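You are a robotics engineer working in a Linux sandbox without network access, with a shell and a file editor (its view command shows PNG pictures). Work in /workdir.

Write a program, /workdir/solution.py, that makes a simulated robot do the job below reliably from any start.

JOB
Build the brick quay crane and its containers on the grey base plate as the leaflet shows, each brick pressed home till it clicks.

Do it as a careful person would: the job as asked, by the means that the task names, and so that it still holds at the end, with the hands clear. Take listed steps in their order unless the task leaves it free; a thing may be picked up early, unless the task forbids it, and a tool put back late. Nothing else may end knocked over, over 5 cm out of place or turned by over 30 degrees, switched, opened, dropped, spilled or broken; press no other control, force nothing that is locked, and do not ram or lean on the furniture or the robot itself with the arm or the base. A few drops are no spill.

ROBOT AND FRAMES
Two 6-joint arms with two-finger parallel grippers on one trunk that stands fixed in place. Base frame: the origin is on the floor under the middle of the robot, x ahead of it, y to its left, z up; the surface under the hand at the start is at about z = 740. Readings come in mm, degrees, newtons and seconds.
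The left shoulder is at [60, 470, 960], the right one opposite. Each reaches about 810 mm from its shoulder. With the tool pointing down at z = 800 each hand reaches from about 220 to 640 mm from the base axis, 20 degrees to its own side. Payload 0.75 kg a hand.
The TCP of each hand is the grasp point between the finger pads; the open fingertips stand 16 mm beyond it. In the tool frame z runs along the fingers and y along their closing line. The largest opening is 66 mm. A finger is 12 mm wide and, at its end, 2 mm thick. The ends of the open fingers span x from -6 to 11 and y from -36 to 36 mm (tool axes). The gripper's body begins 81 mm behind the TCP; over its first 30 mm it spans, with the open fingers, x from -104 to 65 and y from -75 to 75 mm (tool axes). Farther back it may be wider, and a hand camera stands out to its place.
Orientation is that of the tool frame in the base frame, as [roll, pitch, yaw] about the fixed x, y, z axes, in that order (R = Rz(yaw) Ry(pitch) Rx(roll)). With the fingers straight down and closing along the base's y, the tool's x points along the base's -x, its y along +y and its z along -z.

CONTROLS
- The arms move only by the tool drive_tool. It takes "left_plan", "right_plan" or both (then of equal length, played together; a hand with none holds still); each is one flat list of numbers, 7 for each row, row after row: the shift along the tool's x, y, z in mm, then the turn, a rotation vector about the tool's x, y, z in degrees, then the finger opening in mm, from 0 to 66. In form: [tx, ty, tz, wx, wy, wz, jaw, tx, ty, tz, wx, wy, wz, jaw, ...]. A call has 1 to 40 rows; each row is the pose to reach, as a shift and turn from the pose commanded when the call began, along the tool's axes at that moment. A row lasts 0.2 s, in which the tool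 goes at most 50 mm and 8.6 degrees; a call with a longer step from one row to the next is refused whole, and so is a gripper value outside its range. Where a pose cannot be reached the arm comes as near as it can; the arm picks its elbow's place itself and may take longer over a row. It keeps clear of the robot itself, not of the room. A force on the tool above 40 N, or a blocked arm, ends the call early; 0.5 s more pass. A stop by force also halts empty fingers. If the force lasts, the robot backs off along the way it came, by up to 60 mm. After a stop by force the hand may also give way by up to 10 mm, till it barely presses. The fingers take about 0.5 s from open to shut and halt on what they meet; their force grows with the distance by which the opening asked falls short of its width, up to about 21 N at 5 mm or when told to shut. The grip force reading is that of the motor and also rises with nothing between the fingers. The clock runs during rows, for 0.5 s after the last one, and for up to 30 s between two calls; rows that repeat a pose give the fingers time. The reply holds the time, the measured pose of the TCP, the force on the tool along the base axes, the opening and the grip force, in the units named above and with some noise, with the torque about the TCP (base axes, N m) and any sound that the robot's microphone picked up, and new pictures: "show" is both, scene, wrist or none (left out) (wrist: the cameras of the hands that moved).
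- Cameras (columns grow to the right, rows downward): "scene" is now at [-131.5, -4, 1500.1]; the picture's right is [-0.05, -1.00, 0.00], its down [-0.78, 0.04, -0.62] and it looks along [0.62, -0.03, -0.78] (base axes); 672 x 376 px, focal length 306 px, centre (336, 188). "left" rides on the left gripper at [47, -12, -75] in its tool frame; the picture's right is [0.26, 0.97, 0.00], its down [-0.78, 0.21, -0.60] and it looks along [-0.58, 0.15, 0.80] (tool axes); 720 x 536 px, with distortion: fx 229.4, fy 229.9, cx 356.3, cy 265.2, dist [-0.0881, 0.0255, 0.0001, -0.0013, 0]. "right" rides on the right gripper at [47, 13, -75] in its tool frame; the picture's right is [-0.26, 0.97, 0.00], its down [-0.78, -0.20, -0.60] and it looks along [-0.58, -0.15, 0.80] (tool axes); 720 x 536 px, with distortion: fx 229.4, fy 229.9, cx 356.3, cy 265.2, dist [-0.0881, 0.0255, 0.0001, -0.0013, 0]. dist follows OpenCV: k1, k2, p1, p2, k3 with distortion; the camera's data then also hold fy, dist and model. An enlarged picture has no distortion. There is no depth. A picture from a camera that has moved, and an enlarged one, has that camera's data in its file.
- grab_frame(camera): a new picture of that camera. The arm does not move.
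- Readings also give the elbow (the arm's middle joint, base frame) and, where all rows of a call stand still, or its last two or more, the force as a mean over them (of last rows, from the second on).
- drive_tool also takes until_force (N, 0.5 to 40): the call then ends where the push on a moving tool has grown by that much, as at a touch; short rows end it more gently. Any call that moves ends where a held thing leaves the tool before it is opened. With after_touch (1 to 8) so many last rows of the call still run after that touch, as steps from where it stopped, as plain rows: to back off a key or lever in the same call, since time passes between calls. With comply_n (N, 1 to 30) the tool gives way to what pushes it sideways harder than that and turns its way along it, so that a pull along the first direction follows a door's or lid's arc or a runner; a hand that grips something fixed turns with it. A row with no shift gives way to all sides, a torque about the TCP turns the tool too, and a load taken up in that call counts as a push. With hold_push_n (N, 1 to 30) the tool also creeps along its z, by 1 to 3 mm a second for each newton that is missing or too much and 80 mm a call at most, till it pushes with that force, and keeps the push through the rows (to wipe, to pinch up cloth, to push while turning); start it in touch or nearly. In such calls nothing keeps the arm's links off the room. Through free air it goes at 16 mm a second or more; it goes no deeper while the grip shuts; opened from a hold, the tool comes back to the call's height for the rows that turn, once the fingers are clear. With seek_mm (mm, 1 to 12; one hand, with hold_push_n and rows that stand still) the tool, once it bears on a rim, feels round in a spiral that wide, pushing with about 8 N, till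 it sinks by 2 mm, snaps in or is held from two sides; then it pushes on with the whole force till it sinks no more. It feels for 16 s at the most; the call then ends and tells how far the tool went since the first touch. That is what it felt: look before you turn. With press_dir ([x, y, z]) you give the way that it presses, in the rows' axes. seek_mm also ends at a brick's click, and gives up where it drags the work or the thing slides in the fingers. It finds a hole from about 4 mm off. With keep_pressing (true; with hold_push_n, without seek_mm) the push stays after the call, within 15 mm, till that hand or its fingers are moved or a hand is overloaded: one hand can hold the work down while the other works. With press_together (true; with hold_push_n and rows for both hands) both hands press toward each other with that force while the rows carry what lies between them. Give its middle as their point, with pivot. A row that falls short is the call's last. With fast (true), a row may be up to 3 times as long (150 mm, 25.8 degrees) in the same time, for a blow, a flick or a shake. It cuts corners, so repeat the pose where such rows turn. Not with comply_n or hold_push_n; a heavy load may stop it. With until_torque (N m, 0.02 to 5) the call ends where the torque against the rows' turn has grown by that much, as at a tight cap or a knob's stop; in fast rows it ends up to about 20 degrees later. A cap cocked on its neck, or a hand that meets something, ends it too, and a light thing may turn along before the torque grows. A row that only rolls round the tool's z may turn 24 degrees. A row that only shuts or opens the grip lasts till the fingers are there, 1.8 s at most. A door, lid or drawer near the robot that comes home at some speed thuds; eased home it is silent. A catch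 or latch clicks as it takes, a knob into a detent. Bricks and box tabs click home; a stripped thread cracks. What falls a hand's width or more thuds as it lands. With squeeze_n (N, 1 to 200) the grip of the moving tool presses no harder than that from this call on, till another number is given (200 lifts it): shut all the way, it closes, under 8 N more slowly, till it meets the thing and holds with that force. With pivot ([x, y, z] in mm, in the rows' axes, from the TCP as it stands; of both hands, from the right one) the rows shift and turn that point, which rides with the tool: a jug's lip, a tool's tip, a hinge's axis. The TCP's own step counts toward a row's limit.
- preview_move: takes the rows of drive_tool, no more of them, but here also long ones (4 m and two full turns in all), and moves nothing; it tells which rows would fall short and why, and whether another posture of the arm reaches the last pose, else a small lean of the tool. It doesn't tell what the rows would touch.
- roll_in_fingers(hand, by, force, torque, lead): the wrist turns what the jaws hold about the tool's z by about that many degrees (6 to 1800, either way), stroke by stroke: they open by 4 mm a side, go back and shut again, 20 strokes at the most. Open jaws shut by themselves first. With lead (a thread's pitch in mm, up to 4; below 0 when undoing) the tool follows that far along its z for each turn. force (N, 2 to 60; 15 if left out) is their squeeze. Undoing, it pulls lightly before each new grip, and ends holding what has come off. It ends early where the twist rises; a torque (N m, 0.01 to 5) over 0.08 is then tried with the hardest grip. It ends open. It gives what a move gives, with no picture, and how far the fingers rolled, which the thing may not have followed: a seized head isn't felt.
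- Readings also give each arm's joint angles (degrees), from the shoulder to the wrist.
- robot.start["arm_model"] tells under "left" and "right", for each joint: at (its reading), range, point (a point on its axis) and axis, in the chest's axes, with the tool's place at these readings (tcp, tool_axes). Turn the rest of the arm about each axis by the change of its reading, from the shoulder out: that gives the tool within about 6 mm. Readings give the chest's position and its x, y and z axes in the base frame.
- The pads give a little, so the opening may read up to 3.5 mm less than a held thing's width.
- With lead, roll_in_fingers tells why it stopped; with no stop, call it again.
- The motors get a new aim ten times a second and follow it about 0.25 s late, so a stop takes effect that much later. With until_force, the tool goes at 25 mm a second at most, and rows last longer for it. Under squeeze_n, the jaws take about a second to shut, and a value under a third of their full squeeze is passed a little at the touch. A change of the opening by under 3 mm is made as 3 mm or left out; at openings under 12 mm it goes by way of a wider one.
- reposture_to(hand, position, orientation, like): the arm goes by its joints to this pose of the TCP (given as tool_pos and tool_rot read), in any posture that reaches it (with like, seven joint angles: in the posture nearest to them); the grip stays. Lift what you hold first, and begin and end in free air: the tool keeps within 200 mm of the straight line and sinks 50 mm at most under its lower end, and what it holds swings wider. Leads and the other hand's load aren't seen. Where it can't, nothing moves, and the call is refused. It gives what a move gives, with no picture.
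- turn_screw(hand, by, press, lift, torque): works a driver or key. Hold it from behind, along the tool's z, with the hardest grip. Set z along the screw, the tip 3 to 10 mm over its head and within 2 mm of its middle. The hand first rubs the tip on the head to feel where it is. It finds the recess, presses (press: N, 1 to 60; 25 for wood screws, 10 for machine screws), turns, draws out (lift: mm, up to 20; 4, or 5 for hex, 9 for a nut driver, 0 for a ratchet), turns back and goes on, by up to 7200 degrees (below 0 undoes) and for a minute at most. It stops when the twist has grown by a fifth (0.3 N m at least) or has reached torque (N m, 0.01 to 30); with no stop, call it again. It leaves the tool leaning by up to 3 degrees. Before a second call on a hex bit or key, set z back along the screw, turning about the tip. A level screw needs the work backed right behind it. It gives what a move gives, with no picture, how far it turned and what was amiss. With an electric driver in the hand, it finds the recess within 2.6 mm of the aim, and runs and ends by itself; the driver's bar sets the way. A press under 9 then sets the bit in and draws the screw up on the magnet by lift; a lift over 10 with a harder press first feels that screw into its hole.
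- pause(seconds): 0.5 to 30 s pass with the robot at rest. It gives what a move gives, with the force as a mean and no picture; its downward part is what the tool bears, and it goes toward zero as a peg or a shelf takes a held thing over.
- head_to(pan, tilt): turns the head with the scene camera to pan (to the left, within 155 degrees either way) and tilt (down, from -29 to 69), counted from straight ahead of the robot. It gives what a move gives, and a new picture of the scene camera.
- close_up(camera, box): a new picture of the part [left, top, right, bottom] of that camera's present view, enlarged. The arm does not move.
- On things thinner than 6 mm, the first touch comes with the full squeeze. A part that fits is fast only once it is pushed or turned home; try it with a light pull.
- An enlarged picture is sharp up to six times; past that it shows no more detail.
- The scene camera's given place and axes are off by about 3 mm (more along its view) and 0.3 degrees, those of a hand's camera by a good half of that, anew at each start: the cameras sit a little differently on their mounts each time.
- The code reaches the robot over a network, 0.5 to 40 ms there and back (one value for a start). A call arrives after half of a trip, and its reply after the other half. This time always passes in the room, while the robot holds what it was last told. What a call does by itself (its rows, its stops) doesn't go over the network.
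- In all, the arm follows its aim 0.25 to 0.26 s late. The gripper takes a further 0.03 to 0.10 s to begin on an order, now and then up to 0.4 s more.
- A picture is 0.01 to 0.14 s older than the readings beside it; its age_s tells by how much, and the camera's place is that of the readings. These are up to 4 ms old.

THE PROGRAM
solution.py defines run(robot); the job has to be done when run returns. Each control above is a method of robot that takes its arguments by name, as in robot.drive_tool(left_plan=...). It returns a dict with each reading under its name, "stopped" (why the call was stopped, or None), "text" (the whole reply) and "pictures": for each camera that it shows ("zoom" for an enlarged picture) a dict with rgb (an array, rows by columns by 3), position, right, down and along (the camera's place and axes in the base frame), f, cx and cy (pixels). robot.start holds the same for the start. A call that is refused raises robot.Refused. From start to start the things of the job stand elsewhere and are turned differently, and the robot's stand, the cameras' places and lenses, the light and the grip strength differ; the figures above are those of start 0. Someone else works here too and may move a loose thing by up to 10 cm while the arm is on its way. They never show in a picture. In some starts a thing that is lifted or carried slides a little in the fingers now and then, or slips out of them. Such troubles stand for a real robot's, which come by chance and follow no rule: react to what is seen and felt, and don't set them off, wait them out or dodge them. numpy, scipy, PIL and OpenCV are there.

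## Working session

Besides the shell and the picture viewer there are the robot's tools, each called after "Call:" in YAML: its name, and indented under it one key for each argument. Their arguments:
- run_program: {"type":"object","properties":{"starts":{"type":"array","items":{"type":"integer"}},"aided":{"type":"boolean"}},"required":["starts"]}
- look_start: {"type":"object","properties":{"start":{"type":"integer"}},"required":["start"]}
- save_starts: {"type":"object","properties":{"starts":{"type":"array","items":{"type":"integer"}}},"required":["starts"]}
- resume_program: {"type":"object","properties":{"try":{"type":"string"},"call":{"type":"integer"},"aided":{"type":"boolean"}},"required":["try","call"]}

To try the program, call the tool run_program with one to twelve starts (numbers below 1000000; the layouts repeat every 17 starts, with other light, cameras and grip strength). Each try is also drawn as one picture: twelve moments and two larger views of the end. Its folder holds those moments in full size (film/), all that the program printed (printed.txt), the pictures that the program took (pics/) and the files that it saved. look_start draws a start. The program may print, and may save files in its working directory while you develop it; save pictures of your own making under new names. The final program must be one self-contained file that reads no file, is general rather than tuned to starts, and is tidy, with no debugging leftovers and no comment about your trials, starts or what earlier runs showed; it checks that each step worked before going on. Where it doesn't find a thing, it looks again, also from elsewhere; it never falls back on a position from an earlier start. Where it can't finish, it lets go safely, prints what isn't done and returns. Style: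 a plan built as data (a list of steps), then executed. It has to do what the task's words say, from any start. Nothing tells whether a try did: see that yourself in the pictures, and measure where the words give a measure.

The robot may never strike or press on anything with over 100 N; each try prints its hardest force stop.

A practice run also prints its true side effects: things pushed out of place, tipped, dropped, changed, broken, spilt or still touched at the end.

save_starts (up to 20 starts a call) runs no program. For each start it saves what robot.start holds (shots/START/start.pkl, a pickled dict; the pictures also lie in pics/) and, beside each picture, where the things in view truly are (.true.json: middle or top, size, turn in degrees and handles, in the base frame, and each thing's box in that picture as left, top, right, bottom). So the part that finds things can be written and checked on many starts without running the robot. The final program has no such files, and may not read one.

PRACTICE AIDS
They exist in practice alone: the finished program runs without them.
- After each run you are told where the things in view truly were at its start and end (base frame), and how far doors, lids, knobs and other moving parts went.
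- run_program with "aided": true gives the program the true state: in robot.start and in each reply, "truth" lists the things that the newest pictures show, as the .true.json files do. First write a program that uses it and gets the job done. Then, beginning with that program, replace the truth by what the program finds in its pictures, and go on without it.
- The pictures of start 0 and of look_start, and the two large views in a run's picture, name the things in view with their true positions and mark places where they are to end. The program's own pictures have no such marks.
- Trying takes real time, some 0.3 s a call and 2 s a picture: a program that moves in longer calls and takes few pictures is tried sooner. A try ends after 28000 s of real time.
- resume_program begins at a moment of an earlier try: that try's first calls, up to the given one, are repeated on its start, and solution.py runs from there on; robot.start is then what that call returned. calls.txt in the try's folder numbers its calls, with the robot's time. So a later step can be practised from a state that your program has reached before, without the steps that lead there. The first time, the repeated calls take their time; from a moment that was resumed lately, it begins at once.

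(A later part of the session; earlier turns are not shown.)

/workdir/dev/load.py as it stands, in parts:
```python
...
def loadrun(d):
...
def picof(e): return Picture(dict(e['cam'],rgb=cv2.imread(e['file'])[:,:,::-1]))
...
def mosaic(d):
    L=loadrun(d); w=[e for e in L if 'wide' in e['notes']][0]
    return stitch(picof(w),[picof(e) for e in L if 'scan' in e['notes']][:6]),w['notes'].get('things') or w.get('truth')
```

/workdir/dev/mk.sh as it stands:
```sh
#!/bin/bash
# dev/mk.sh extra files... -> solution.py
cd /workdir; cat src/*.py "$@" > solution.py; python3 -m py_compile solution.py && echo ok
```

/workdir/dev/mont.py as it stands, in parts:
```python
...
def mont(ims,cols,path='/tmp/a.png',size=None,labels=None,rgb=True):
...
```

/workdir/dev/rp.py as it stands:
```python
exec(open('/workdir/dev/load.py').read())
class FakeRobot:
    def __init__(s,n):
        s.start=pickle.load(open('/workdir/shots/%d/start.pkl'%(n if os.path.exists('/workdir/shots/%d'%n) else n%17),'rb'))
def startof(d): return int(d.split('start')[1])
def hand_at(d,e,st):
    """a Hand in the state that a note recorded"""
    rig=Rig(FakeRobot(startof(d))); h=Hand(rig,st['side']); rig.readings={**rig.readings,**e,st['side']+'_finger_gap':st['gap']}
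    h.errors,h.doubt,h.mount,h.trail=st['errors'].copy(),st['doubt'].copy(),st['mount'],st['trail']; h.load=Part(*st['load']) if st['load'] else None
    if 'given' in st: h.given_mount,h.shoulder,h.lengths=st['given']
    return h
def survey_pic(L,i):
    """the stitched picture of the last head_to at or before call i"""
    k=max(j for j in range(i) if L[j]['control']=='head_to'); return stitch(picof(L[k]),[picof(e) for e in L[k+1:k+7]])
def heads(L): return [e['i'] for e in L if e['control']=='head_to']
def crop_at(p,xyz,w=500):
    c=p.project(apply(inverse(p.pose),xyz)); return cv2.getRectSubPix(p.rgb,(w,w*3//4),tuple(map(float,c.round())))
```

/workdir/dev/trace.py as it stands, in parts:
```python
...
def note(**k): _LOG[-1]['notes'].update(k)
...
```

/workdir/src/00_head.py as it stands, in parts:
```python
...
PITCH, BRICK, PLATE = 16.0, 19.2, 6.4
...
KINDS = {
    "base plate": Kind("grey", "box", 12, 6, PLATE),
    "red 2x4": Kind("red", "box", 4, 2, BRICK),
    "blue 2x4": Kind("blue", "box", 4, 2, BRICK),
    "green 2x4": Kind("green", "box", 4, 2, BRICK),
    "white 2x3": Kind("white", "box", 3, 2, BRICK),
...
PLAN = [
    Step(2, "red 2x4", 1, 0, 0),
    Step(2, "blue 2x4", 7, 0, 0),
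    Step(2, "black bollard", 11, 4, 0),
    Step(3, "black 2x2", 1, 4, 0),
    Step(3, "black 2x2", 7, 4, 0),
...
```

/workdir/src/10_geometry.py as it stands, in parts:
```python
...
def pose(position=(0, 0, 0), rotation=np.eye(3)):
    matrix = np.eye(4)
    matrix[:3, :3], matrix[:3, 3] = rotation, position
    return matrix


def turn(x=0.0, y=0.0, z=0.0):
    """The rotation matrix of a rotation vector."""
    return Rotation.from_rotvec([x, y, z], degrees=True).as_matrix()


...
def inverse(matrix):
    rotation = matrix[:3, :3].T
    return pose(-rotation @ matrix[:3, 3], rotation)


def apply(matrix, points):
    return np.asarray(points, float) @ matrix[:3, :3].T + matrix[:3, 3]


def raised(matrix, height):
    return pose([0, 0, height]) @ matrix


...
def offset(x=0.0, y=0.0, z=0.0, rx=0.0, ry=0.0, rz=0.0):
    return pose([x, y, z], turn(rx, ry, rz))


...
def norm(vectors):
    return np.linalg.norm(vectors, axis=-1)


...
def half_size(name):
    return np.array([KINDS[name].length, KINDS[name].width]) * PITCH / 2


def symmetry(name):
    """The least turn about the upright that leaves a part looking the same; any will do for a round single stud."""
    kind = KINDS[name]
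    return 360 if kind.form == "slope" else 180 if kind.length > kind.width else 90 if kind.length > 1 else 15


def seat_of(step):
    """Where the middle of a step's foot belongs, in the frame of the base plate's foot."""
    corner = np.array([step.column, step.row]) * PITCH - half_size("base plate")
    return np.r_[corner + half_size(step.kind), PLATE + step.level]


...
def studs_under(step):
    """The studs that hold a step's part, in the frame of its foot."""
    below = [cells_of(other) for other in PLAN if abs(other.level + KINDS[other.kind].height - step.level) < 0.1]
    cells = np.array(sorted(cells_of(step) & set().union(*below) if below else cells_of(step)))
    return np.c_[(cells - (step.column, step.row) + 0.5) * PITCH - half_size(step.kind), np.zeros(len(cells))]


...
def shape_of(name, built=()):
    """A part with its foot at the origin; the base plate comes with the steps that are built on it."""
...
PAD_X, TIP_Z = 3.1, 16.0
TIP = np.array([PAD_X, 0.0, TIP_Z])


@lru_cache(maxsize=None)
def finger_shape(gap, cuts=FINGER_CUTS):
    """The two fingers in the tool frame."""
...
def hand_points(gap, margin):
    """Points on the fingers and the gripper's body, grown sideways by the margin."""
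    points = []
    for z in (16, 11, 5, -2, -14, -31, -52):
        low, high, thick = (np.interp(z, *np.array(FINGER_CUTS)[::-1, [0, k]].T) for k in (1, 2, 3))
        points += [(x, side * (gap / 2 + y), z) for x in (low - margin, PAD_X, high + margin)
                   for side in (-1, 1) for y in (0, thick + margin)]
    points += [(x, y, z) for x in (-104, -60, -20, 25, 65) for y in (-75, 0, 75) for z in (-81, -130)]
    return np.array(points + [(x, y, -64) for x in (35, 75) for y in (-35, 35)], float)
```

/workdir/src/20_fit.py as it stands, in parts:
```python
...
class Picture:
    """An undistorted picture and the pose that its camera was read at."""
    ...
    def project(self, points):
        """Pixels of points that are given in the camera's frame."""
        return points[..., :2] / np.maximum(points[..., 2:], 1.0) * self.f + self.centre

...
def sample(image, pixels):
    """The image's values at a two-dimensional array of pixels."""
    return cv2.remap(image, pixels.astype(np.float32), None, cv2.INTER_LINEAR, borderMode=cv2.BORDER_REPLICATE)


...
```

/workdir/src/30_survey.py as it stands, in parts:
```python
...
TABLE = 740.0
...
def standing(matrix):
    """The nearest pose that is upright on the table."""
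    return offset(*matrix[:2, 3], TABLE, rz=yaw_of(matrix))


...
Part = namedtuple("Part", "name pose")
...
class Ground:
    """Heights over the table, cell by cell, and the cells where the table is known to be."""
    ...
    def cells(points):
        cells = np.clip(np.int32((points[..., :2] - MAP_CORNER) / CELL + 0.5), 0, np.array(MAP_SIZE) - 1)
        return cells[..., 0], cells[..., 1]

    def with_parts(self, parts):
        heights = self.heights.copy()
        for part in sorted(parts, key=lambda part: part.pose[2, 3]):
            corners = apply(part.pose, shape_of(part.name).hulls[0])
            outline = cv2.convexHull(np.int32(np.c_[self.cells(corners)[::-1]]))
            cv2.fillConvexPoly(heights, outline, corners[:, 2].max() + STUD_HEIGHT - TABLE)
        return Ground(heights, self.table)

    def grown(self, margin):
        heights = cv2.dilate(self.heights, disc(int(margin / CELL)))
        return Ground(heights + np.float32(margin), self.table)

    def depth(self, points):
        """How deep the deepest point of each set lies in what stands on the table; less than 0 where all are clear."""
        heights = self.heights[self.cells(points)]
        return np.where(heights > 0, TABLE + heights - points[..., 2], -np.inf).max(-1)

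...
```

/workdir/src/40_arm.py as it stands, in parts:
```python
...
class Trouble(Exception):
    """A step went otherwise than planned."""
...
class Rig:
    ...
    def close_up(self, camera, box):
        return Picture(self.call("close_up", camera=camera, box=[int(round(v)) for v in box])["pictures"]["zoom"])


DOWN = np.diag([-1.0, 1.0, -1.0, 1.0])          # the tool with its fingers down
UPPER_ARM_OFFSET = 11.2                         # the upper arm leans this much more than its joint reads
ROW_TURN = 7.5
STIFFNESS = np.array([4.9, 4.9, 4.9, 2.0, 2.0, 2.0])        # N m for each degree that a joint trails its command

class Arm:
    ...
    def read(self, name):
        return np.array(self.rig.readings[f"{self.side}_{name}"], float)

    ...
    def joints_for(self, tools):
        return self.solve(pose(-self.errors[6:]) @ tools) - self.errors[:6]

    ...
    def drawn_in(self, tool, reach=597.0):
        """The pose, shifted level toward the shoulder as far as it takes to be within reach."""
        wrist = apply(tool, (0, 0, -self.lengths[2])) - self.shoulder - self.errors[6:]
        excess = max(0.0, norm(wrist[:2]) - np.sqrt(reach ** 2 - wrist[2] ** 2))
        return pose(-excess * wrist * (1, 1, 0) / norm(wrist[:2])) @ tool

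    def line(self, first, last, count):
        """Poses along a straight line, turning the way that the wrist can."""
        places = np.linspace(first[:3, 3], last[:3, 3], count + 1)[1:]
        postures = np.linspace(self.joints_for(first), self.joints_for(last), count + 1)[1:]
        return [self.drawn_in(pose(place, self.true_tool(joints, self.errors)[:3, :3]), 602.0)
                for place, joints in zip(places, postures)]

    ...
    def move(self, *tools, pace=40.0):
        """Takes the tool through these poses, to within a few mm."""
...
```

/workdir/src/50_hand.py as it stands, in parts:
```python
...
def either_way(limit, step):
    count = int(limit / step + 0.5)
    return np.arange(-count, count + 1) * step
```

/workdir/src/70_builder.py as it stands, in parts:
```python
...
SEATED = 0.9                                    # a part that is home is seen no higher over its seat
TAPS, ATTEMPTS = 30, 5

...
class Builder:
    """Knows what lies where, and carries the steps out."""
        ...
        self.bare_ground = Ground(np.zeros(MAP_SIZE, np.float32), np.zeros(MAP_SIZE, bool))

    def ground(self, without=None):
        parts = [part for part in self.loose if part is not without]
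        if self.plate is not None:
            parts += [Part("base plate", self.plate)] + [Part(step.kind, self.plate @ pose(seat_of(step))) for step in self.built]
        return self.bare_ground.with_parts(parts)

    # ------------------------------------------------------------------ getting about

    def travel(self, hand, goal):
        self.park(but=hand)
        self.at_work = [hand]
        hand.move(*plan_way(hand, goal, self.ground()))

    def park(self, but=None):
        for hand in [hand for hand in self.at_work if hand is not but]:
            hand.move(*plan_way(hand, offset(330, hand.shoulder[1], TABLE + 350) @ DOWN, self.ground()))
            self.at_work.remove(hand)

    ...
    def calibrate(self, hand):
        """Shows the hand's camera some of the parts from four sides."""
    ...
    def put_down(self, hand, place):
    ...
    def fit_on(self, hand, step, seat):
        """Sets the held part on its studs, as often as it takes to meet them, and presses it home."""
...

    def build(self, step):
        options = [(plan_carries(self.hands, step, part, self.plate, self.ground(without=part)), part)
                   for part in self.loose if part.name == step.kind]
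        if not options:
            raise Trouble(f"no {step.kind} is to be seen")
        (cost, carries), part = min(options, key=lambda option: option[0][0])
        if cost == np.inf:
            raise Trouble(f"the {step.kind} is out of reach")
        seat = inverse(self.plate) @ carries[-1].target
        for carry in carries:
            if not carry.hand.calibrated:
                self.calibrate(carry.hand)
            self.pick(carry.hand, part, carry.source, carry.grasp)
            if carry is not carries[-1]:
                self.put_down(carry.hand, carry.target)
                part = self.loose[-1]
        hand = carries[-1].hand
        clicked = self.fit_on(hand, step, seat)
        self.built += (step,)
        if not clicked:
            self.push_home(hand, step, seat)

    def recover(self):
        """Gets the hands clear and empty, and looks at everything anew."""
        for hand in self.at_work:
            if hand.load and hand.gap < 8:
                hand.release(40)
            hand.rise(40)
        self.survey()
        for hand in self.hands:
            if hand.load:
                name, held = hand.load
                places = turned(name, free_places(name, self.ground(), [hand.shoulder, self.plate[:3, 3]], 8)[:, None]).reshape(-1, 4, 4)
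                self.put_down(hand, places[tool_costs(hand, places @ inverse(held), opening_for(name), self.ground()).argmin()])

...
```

```bash
cd /workdir
cat > src/60_planner.py <<'E'
# ---------------------------------------------------------------------------------------------- choosing grasps and ways

HOVER = 55.0
CLEARANCE = 22.0
RELAY_COST = 2.5

# A hand takes the part that stands at `source` by a grasp (the tool's pose in the part's frame) and with this opening.
# It puts it down at a place on the table or, with no place, fits it at a seat in the base plate's frame.
Carry = namedtuple("Carry", "cost hand source grasp opening place seat", defaults=[None] * 6)


def opening_for(name):
    return KINDS[name].width * PITCH + 16


def is_flat(name):
    return KINDS[name].height == PLATE


@lru_cache(maxsize=None)
def grasps_of(name, along, most_lean, most_roll):
    """Grasps across the part's width, with their leans and rolls.  A flat part is taken right down at the table."""
    tip = 0.0 if is_flat(name) else 6.0
    half = (KINDS[name].height - tip) / 2
    along = 5.0 if KINDS[name].form == "slope" else along
    options = np.array(list(product((0, 180), either_way(most_lean, 6), either_way(most_roll * (tip > 0), 7))))
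    grasps = []
    for flip, lean, roll in options:
        height = tip + half * np.cos(np.radians(lean)) + 5.1 * np.sin(np.radians(abs(lean))) + 0.3 * abs(roll)
        attitude = offset(along, 0, height, rz=flip) @ offset(rx=roll) @ offset(ry=lean) @ DOWN
        grasps.append(attitude @ offset(-PAD_X, 0, half - TIP_Z))
    return np.array(grasps), np.abs(options[:, 1]), np.abs(options[:, 2])


def turned(name, matrix, span=360):
    """The poses in which the part stands just as it does in this one."""
    return matrix @ np.array([offset(rz=yaw) for yaw in range(0, span, symmetry(name))])


def carried(points, tools):
    return points @ tools[:, :3, :3].transpose(0, 2, 1) + tools[:, None, :3, 3]


def tool_costs(hand, tools, gap, ground, least_spare=0.8):
    """What speaks against working at each of these poses: joints near their limits, and things in the way."""
    spare = np.minimum(hand.spare(tools), hand.spare(raised(tools, 30)) + 3)
    usable = spare > least_spare
    costs = np.where(usable, 0.04 * np.maximum(least_spare + 8 - spare, 0) ** 2, np.inf)
    for margin, weight, most in ((2, 0.4, 40), (8, 0.08, 10)):
        costs[usable] += weight * np.clip(ground.depth(carried(hand_points(gap, margin), tools[usable])), 0, most)
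    x, _, z = carried(BODY_POINTS, tools[usable]).T
    costs[usable] += np.maximum(np.where(x < TRUNK_FRONT, TRUNK_TOP, TABLE + 6) - z, 0).max(0, initial=0)
    return costs


def best_picks(hand, name, places, grasps, gap, ground):
    """For each place and grasp: the least cost of taking the part, and the part's pose that goes with it."""
    sources = turned(name, places[:, None])
    costs = tool_costs(hand, sources[:, :, None] @ grasps, gap, ground)
    return costs.min(1), np.take_along_axis(sources, costs.argmin(1)[..., None, None], 1)


def loose_picks(hand, part, ground):
    """The best ways to take a part that is only to be moved.  If need be it is taken aslant or off its middle."""
    name, kind = part.name, KINDS[part.name]
    twists = () if kind.form == "round" else (25, -25) if kind.length == 2 else (25, -25, 40, -40)
    alongs = either_way(half_size(name)[0] - PITCH, 32 if kind.length > 4 else 16) if kind.length > 3 else [0.0]
    picks = []
    for along, twist in [(along, 0) for along in alongs] + [(0.0, twist) for twist in twists]:
        grasps, leans, rolls = grasps_of(name, along, 54, 14)
        grasps, opening = offset(rz=twist) @ grasps, opening_for(name) + 0.45 * abs(twist)
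        (costs,), (sources,) = best_picks(hand, name, part.pose[None], grasps, opening, ground)
        costs += (leans / 30) ** 2 + (rolls / 8) ** 2 + (twist / 16) ** 2 + (along / 70) ** 2
        picks += [Carry(costs[k], hand, sources[k], grasps[k], opening) for k in np.argsort(costs)[:6]]
    return sorted(picks, key=lambda pick: pick.cost)[:16]


def free_places(name, ground, hands, plate):
    """Poses with room for the part and the fingers on the bare table, close to the hands and the base plate."""
    spots = np.mgrid[220:700:20, -600:500:20].reshape(2, -1).T
    spine = np.linspace(-1, 1, 9)[:, None] * np.r_[np.ptp(half_size(name)), 0, 0]
    distances = [norm(spots - point[:2]) for point in (plate[:3, 3], *(hand.shoulder for hand in hands))]
    distances[0] = distances[0] + 250
    places = set()
    for yaw in range(0, symmetry(name), 15):
        room = ground.room[ground.cells(spots[:, None] + (spine @ turn(z=yaw).T)[:, :2])].min(1) - half_size(name)[1]
        for pair, wanted in product(combinations(distances, 2), (25, 70)):
            order = np.argsort(np.max(pair, axis=0) + 4 * np.maximum(wanted - room, 0))
            places.update((*spots[k], yaw) for k in order[room[order] > 14][:6])
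    return np.array([offset(x, y, TABLE, rz=yaw) for x, y, yaw in sorted(places)]).reshape(-1, 4, 4)


def last_carries(hands, step, places, plate, ground):
    """The best carry from each of the places to the step's seat."""
    name, gap = step.kind, opening_for(step.kind)
    grasps, leans, _ = grasps_of(name, studs_under(step).mean(0)[0], 30, 0)
    seats = turned(name, pose(seat_of(step)), 180)
    tools = plate @ seats[:, None] @ grasps
    # The camera sees more of the studs from over the plate's middle.
    outlook = norm((tools @ (47, 0, 0, 1) - plate[:, 3])[..., :2]) / 150
    best = [Carry(np.inf)] * len(places)
    for hand in hands:
        placing = tool_costs(hand, tools, gap - 4, ground, 4) + outlook - outlook.min() + (leans / 13) ** 2
        good = np.argsort(placing.min(0))[:len(grasps) if len(places) == 1 else 8]
        costs, sources = best_picks(hand, name, places, grasps[good], gap, ground)
        costs += placing.min(0)[good]
        for i, k in enumerate(costs.argmin(1)):
            if costs[i, k] < best[i].cost:
                best[i] = Carry(costs[i, k], hand, sources[i, k], grasps[good[k]], gap, None, seats[placing[:, good[k]].argmin()])
    return best


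def best_relay(hands, step, part, plate, ground, later_ground):
    """The best carry to a free place, counting what it will cost to go on from there when the step is due."""
    places, best = free_places(part.name, later_ground, hands, plate), Carry(np.inf)
    onward = np.minimum([carry.cost for carry in last_carries(hands, step, places, plate, later_ground)],
                        10 + norm((places - plate)[:, :2, 3]) / 100)
    for pick in [pick for hand in hands for pick in loose_picks(hand, part, ground)]:
        if RELAY_COST + pick.cost < best.cost and len(places):
            costs = RELAY_COST + pick.cost + tool_costs(pick.hand, places @ pick.grasp, pick.opening, ground, 3) + onward
            best = min(best, pick._replace(cost=costs.min(), place=places[costs.argmin()]), key=lambda carry: carry.cost)
    return best


def next_carry(hands, step, part, plate, ground):
    """The first carry on the cheapest way of a loose part to its seat."""
    direct, = last_carries(hands, step, part.pose[None], plate, ground)
    if direct.cost < RELAY_COST:
        return direct
    return min(direct, best_relay(hands, step, part, plate, ground, ground), key=lambda carry: carry.cost)


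def plan_way(hand, goal, ground):
    """Poses that lead the tool to the goal: up, across and down, no higher and no farther round than need be."""
    points = hand_points(round(max(hand.gap, hand.jaw)), 0)
    if hand.load:
        points = np.vstack([points, apply(hand.load.pose, shape_of(hand.load.name).edges[::5, :3])])
    start, ground, ways = hand.pose, ground.grown(CLEARANCE), []
    for level, pull in product(TABLE + np.array([75, 100, 125, 150, 180, 220, 280, 350]), (0, 50, 120)):
        first, last = (hand.drawn_in(pose([-pull * (end[0, 3] > 450), 0, max(level - end[2, 3], 0)]) @ end) for end in (start, goal))
        way, cost = [], 2.0 * pull
        for here, there in ((start, first), (first, last), (last, goal)):
            length = norm((there - here)[:3, 3]) + np.abs(hand.joints_for(there) - hand.joints_for(here)).max()
            leg = np.array(hand.line(here, there, int(length / 35) + 1))
            cost += length * (1 + np.clip(ground.depth(carried(points, leg)), 0, 60).mean() + 1000 * (hand.spare(leg).min() < 0))
            way += list(leg) if length > 1 or there is goal else []
        ways.append((cost, way))
    return min(ways, key=lambda way: way[0])[1]


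E
python3 - <<'E'
p='/workdir/src/10_geometry.py'; s=open(p).read()
a=s.index("    points += [(x, y, z) for x in (-104")
s=s[:a]+'''    return np.vstack([points, BODY_POINTS])


'''
s=s.replace("TIP = np.array([PAD_X, 0.0, TIP_Z])\n","""TIP = np.array([PAD_X, 0.0, TIP_Z])
BODY_POINTS = np.array([*product(np.linspace(-104, 65, 8), range(-75, 76, 25), [-81]),
                        *product((-104, -20, 65), (-75, 0, 75), [-130]),
                        *product((35, 55, 72), (-35, -12, 12, 35), [-66])])         # the gripper's body and its camera
""")
open(p,'w').write(s)
p='/workdir/src/40_arm.py'; s=open(p).read()
s=s.replace("ROW_TURN = 7.5\n","TRUNK_FRONT, TRUNK_TOP = 222.0, 835.0           # the robot keeps a gripper's body out of this corner\nROW_TURN = 7.5\n")
open(p,'w').write(s)
E
cat > dev/t12.py <<'E'
exec(open('/workdir/dev/rp.py').read())
def desc(k):
    g=k.grasp; roll=np.degrees(np.arcsin(g[2,1])); tw=np.degrees(np.arctan(-g[0,1]/g[1,1])); lean=np.degrees(np.arctan2(g[2,0],-g[2,2]))
    return k.hand.side[0].upper()+('%d'%round(lean) if abs(lean)>1 else '')+('r%d'%round(abs(roll)) if abs(roll)>1 else '')+('t%d'%round(abs(tw)) if abs(tw)>1 else '')+('a' if abs(apply(g,TIP)[0])>22 else '')
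def one(n):
    h,t,parts=pickle.load(open('/workdir/dev/ground%d.pkl'%n,'rb')); parts=[Part(a,standing(b)) for a,b in parts]; P=parts.pop().pose
    if P[1,0]>0: P=P@offset(rz=180)
    B=Builder(FakeRobot(n)); B.bare_ground=Ground(h,t); B.plate=P; B.loose=parts; out=[]; t0=time.time()
    def do(part,c,step):
        out.append(('[%s]'%part.name if part.name!=PLAN[len(B.built)].kind else '')+desc(c)+('(%s %.0f)'%(part.name,c.cost) if c.cost>(2.6 if c.place is None else 6.5) else '')+(' ' if c.place is None else '>'))
        B.loose=[q for q in B.loose if q is not part]
        if c.place is None: B.built+=(step,)
        else: B.loose.append(Part(part.name,c.place))
    B.make_carry=do
    for h in B.hands: h.calibrated=True
    for step in PLAN:
        try: B.build(step)
        except Trouble as e: out.append('<%s>'%e); B.built+=(step,)
    return '%2d %.0fs '%(n,time.time()-t0)+''.join(out)
if __name__=='__main__':
    from multiprocessing import Pool
    with Pool(2) as P:
        for r in P.imap(one,[int(a) for a in sys.argv[1:]] or range(17)): print(r)
E
python3 - <<'E'
p='/workdir/src/70_builder.py'; s=open(p).read()
a=s.index("    def ground(self"); b=s.index("    # ------------------------------------------------------------------ getting")
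s=s[:a]+'''    def ground(self, without=None, before=None):
        """All that stands on the table, now or when a later step is due."""
        parts = [part for part in self.loose if part is not without]
        if self.plate is not None:
            steps = PLAN[:PLAN.index(before)] if before else self.built
            parts += [Part("base plate", self.plate)] + [Part(step.kind, self.plate @ pose(seat_of(step))) for step in steps]
        return self.bare_ground.with_parts(parts)

'''+s[b:]
a=s.index("    def build(self"); b=s.index("    def recover")
s=s[:a]+'''    def make_carry(self, part, carry, step):
        if not carry.hand.calibrated:
            return self.calibrate(carry.hand)
        self.pick(part, carry)
        if carry.place is None:
            self.fit_on(carry.hand, step, carry.seat)
        else:
            self.put_down(carry.hand, carry.place, carry.opening)

    def carry_aside(self, step, chosen):
        """The carry for a part that this step would wall in, if there is one."""
        def pick_cost(part, before):
            return min(loose_picks(hand, part, self.ground(part, before))[0].cost for hand in self.hands)

        later = PLAN[PLAN.index(step) + 1:]
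        for part in self.loose:
            due = [other for other in later if other.kind == part.name]
            if due and part is not chosen and norm((part.pose - self.plate @ pose(seat_of(step)))[:2, 3]) < 150:
                if pick_cost(part, later[0]) > max(2.5, pick_cost(part, step) + 0.5):
                    carry = best_relay(self.hands, due[-1], part, self.plate, self.ground(part), self.ground(part, due[-1]))
                    if carry.cost < np.inf:
                        return part, carry
        return None

    def build(self, step):
        for _ in range(CARRIES):
            options = [(part, next_carry(self.hands, step, part, self.plate, self.ground(part)))
                       for part in self.loose if part.name == step.kind]
            if not options:
                raise Trouble(f"no {step.kind} is to be seen")
            part, carry = min(options, key=lambda option: option[1].cost + norm((option[0].pose - self.plate)[:2, 3]) / 300)
            if carry.cost == np.inf:
                raise Trouble(f"the {step.kind} is out of reach")
            self.make_carry(*(self.carry_aside(step, part) or (part, carry)), step)
            if step in self.built:
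                return
        raise Trouble(f"no good way is found for the {step.kind}")

'''+s[b:]
s=s.replace("TAPS, ATTEMPTS = 30, 5","TAPS, CARRIES, ATTEMPTS = 30, 8, 5")
open(p,'w').write(s)
E
time python3 dev/t12.py
```

```text
 0 11s Rr14>R R R R-6 L36>R L12 R12 R-6 R R-6 L>R L>R6 [white roof]L-24>R-6 L>R R R L>R-6 L-12>R R 
 1 11s R R L6>R L12 L>R L6 R R-6 R [yellow beam]L-24a>R-6 L-42r7(yellow 2x2 7)>R6 R R-6 L>R R L>R L-24r7>R-6 L>R L>R 
 2 6s R-12 R R6 R-12 R L6 L18r7>R R-12 R [white roof]L-30>R-6 R L>R6 R-24r7>R-6 L>R R R L18 L>R L12>R 
 3 8s R R R R R12 L>R R R R R L18>R L>R R L6>R R L24>R L30>R L>R R-36>R 
 4 10s Rr7>R R L30>R-6 R-12 R-6 L>R L>R R-12 R-6 R-12 L36r7>R-6 L6a(yellow beam 14)>L6a(yellow beam 14)>L6a(yellow beam 14)>L6a(yellow beam 14)>L6a(yellow beam 14)>L6a(yellow beam 14)>L6a(yellow beam 14)>L6a(yellow beam 14)><no good way is found for the yellow beam>R-12 L6>R-6(red 2x2 3) R-6(clear 2x2 4) L>R-6 L24(blue slope 10)>L30(blue slope 6) R-6(black drum 3) L>R6 
 5 10s R R R18 L12 L-30r14(black 2x2 8)>R L6 L>R R-6 R R-6 R-12 [blue slope]R-24r7>L18 R-6 L18 R L>R R-6 L18 R18 
 6 4s R R R12 R R12 L-12 R6 R R R L-12>R L>R R L>R R L>R R L24>R L>R 
 7 6s R R L>R R-12 R12 L6>R R R R L>R L42t25(yellow 2x2 24)>R L>R R L>R R L>R L-48r14(blue slope 10)>R L>R L>R 
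 8 8s R R R R-6 L>R L>R L30>R R-6 R R-6 L-12r7>R L24a>R R-6 [black drum]R12r7>L>R R L>R R R R12 
 9 7s R R L>R R L>R R R R R R R R6 R R R R R-6 R18(black drum 3) L-48(orange lamp 24)>R 
10 9s R-48r14(red 2x4 13)>L R L-42(black bollard 22)>R L6 R-12 L L>R L6 R12 R>L6 R18 L18 R-24>L6 L18 R42>R6 L>R6 L12 L18 L>R6 
11 6s R R R R R L-12r7>R R R R R R R R R-48r7(red 2x2 23)>R R R R R R-6 
12 14s R R L>R L12 R L12 R18r7>R R-6 R R-6 L-12>R L18 R-6 L18 R R R-18 L>R R 
13 5s R24>R R R R R12 L6 L12>R R R R L-18>R La>R R-18 L>R R R6 L12 L>R L>R 
14 6s R-12 R L36r7>R R R12 R L>R R R R L12>R L12>R R L36r7>R R24>R R-18 R R R 
15 10s R R R R R L>R R-48r7(white 2x3 7)>R R R R6 R-24>R R12 R L>R R R R6 L>R R 
16 5s R R R R R6 L18 L>R R R R R12 L>R R R6 R R-12 Lr7>R R-12 R-36>R 
real	1m9.438s
user	2m10.287s
sys	0m3.185s
```

```bash
cd /workdir && cat > /tmp/q.py <<'E'
exec(open('/workdir/dev/rp.py').read())
RUNS={n:'011_start%d'%n for n in (0,1,3,5,6,7,8,9,11)}; RUNS.update({n:'014_start%d'%n for n in (2,4,10,12,13,14,15,16)})
ims=[];ims2=[]
for n,xy in ((7,(694,171)),(9,(649,39)),(10,(719,235)),(11,(674,-104)),(4,(490,-126))):
    p,T=mosaic(RUNS[n]); ims.append(crop_at(p,[*xy,750],360 if n!=4 else 600))
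    h,t,parts=pickle.load(open('/workdir/dev/ground%d.pkl'%n,'rb')); g=Ground(h,t).with_parts([Part(a,standing(b)) for a,b in parts])
    im=cv2.applyColorMap(np.uint8(np.sqrt(np.clip(g.heights,0,280)/280)*255),cv2.COLORMAP_JET)[...,::-1].copy(); im[g.heights==0]=0; im[g.table&(g.heights==0)]=200
    i,j=g.cells(np.array(xy,float)); ims2.append(cv2.getRectSubPix(im,(160,120),(float(j),float(i)))[::-1,::-1])
    E=[(b[:2,3]-t['centre'][:2]) for t in T for a,b in parts if norm(b[:2,3]-t['centre'][:2])<15]; print(n,np.median(E,0))
mont(ims+ims2,5,size=(320,240))
E
python3 /tmp/q.py
```

```text
7 [11.89  2.35]
9 [-1.96  1.25]
10 [ 4.74 -2.36]
11 [7.13 4.98]
4 [ 3.98 -3.81]
```

View /tmp/a.png

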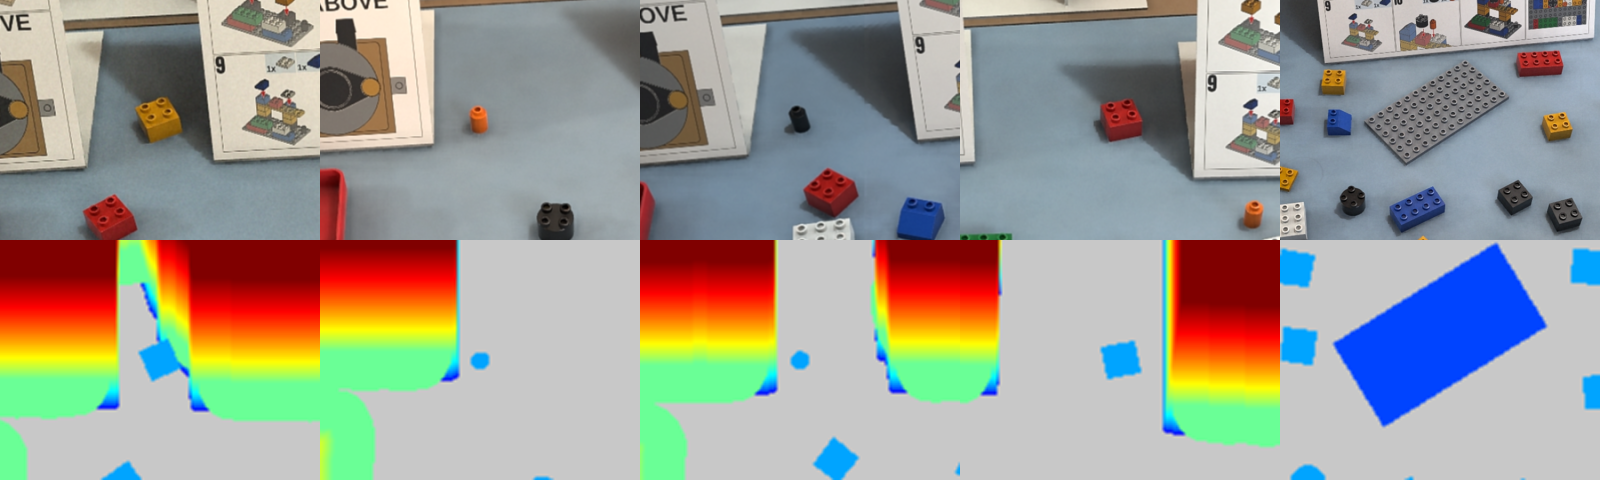

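```bash
cd /workdir && cat > /tmp/e.py <<'E'
def _run(robot):
    B=Builder(robot); B.park(); a=B.hands[1]; a.jaw=48
    eye=np.array(robot.start['pictures']['scene']['position']); P=np.array([400,0,1060.]); d=(P+(0,-100,0)-eye); d/=norm(d)
    z=np.array([.45,1,0.]); z-=d*(z@d); z/=norm(z); z=np.array([.25,.95,-.0]); z-=d*(z@d); z/=norm(z)
    for spin,jaw in ((0,48),(90,48),(180,48),(270,48),(0,0),(180,0)):
        G=pose(P,np.c_[-d,np.cross(z,-d),z])@offset(rz=spin); a.jaw=jaw
        print(spin,a.joints_for(G))
        if a.spare(G)<1: continue
        a.move(*a.line(a.pose,G,6))
        w=Picture(robot.start['pictures']['scene']); c=w.project(apply(inverse(w.pose)@a.pose,(0,0,-100)))
        B.rig.close_up('scene',np.r_[c-(125,70),c+(125,70)]); note(tool=a.pose,gap=a.gap)
E
dev/mk.sh dev/trace.py /tmp/e.py
```

```text
ok
```

Call:
run_program:
  starts: [0]
  aided: true

```text
start 0: the program ran to its end; ended at 41 s after 18 calls; force stops 0; side effects: none; picture: runs/020_start0/film.png
truly, at the start (base frame, mm): grey base plate middle [414.0, -85.0, 745.0], turned 83.0 degrees; red two-by-four brick middle [579.0, -135.0, 752.0], turned -77.0 degrees; blue two-by-four brick middle [482.0, -277.0, 752.0], turned 54.0 degrees; black round brick middle [531.0, -177.0, 752.0], turned 23.0 degrees; black two-by-two brick middle [655.0, 137.0, 752.0], turned -104.0 degrees; black two-by-two brick middle [471.0, -374.0, 752.0], turned 148.0 degrees; green two-by-four brick middle [392.0, 388.0, 752.0], turned 113.0 degrees; white two-by-three brick middle [362.0, 62.0, 752.0], turned 87.0 degrees; yellow two-by-two brick middle [498.0, 221.0, 752.0], turned -7.0 degrees; yellow two-by-two brick middle [316.0, -56.0, 752.0], turned -11.0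 degrees; yellow two-by-two brick middle [570.0, -225.0, 752.0], turned -77.0 degrees; yellow two-by-two brick middle [366.0, -236.0, 752.0], turned 3.0 degrees; yellow two-by-ten building plate middle [374.0, 222.0, 745.0], turned -21.0 degrees; blue two-by-two brick middle [302.0, -243.0, 752.0], turned 19.0 degrees; red two-by-two brick middle [405.0, 141.0, 752.0], turned -156.0 degrees; clear blue two-by-two brick middle [561.0, -309.0, 752.0], turned -47.0 degrees
truly, at the end (base frame, mm): grey base plate middle [414.0, -85.0, 745.0], turned 83.0 degrees; red two-by-four brick middle [579.0, -135.0, 752.0], turned -77.0 degrees; blue two-by-four brick middle [482.0, -277.0, 752.0], turned 54.0 degrees; black round brick middle [531.0, -177.0, 752.0], turned 23.0 degrees; black two-by-two brick middle [655.0, 137.0, 752.0], turned -104.0 degrees; black two-by-two brick middle [471.0, -374.0, 752.0], turned 148.0 degrees; green two-by-four brick middle [392.0, 388.0, 752.0], turned 113.0 degrees; white two-by-three brick middle [362.0, 62.0, 752.0], turned 87.0 degrees; yellow two-by-two brick middle [498.0, 221.0, 752.0], turned -7.0 degrees; yellow two-by-two brick middle [316.0, -56.0, 752.0], turned -11.0 degrees; yellow two-by-two brick middle [570.0, -225.0, 752.0], turned -77.0 degrees; yellow two-by-two brick middle [366.0, -236.0, 752.0], turned 3.0 degrees; yellow two-by-ten building plate middle [374.0, 222.0, 745.0], turned -21.0 degrees; blue two-by-two brick middle [302.0, -243.0, 752.0], turned 19.0 degrees; red two-by-two brick middle [405.0, 141.0, 752.0], turned -156.0 degrees; clear blue two-by-two brick middle [561.0, -309.0, 752.0], turned -47.0 degrees
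0 [ 42.6  31.1  93.3 130.5  49.4 -11.9]
90 [ 42.6  31.1  93.3 130.5  49.4  78.1]
180 [ 42.6  31.1  93.3 130.5  49.4 168.1]
270 [  42.6   31.1   93.3  130.5   49.4 -101.9]
0 [ 42.6  31.1  93.3 130.5  49.4 -11.9]
180 [ 42.6  31.1  93.3 130.5  49.4 168.1]
built 0 clicks 0 calls 18 {'taps': 0, 'pics': 6, 'surveys': 0, 'pushes': 0, 'picks': 0} real 28
```

```bash
cd /workdir && cat > /tmp/q.py <<'E'
exec(open('/workdir/dev/rp.py').read())
ims=[]
for k,e in enumerate([e for e in loadrun('020_start0') if 'tool' in e['notes']]):
    p=picof(e); T=inverse(p.pose)@e['notes']['tool']; ax=0 if k in(1,3) else 1
    Z,U=np.meshgrid(np.arange(30,-230,-.5),np.arange(-120,120,.5)); X=np.zeros(Z.shape+(3,)); X[...,2]=Z; X[...,ax]=U
    im=np.uint8(255*(sample(p.rgb,p.project(apply(T,X)))/255.)**.55)
    for z in range(0,-230,-40): cv2.line(im,(2*(30-z),0),(2*(30-z),480),(0,255,0),1); cv2.putText(im,str(z),(2*(30-z),470),0,.45,(255,255,0))
    for u in range(-100,120,25): cv2.line(im,(0,2*(u+120)),(520,2*(u+120)),(0,255,0),1) if u%50==0 else None; cv2.putText(im,'xy'[ax]+str(u),(0,2*(u+120)),0,.45,(255,255,0))
    ims.append(im)
mont(ims,3)
E
python3 /tmp/q.py
```

```text
(no output)
```

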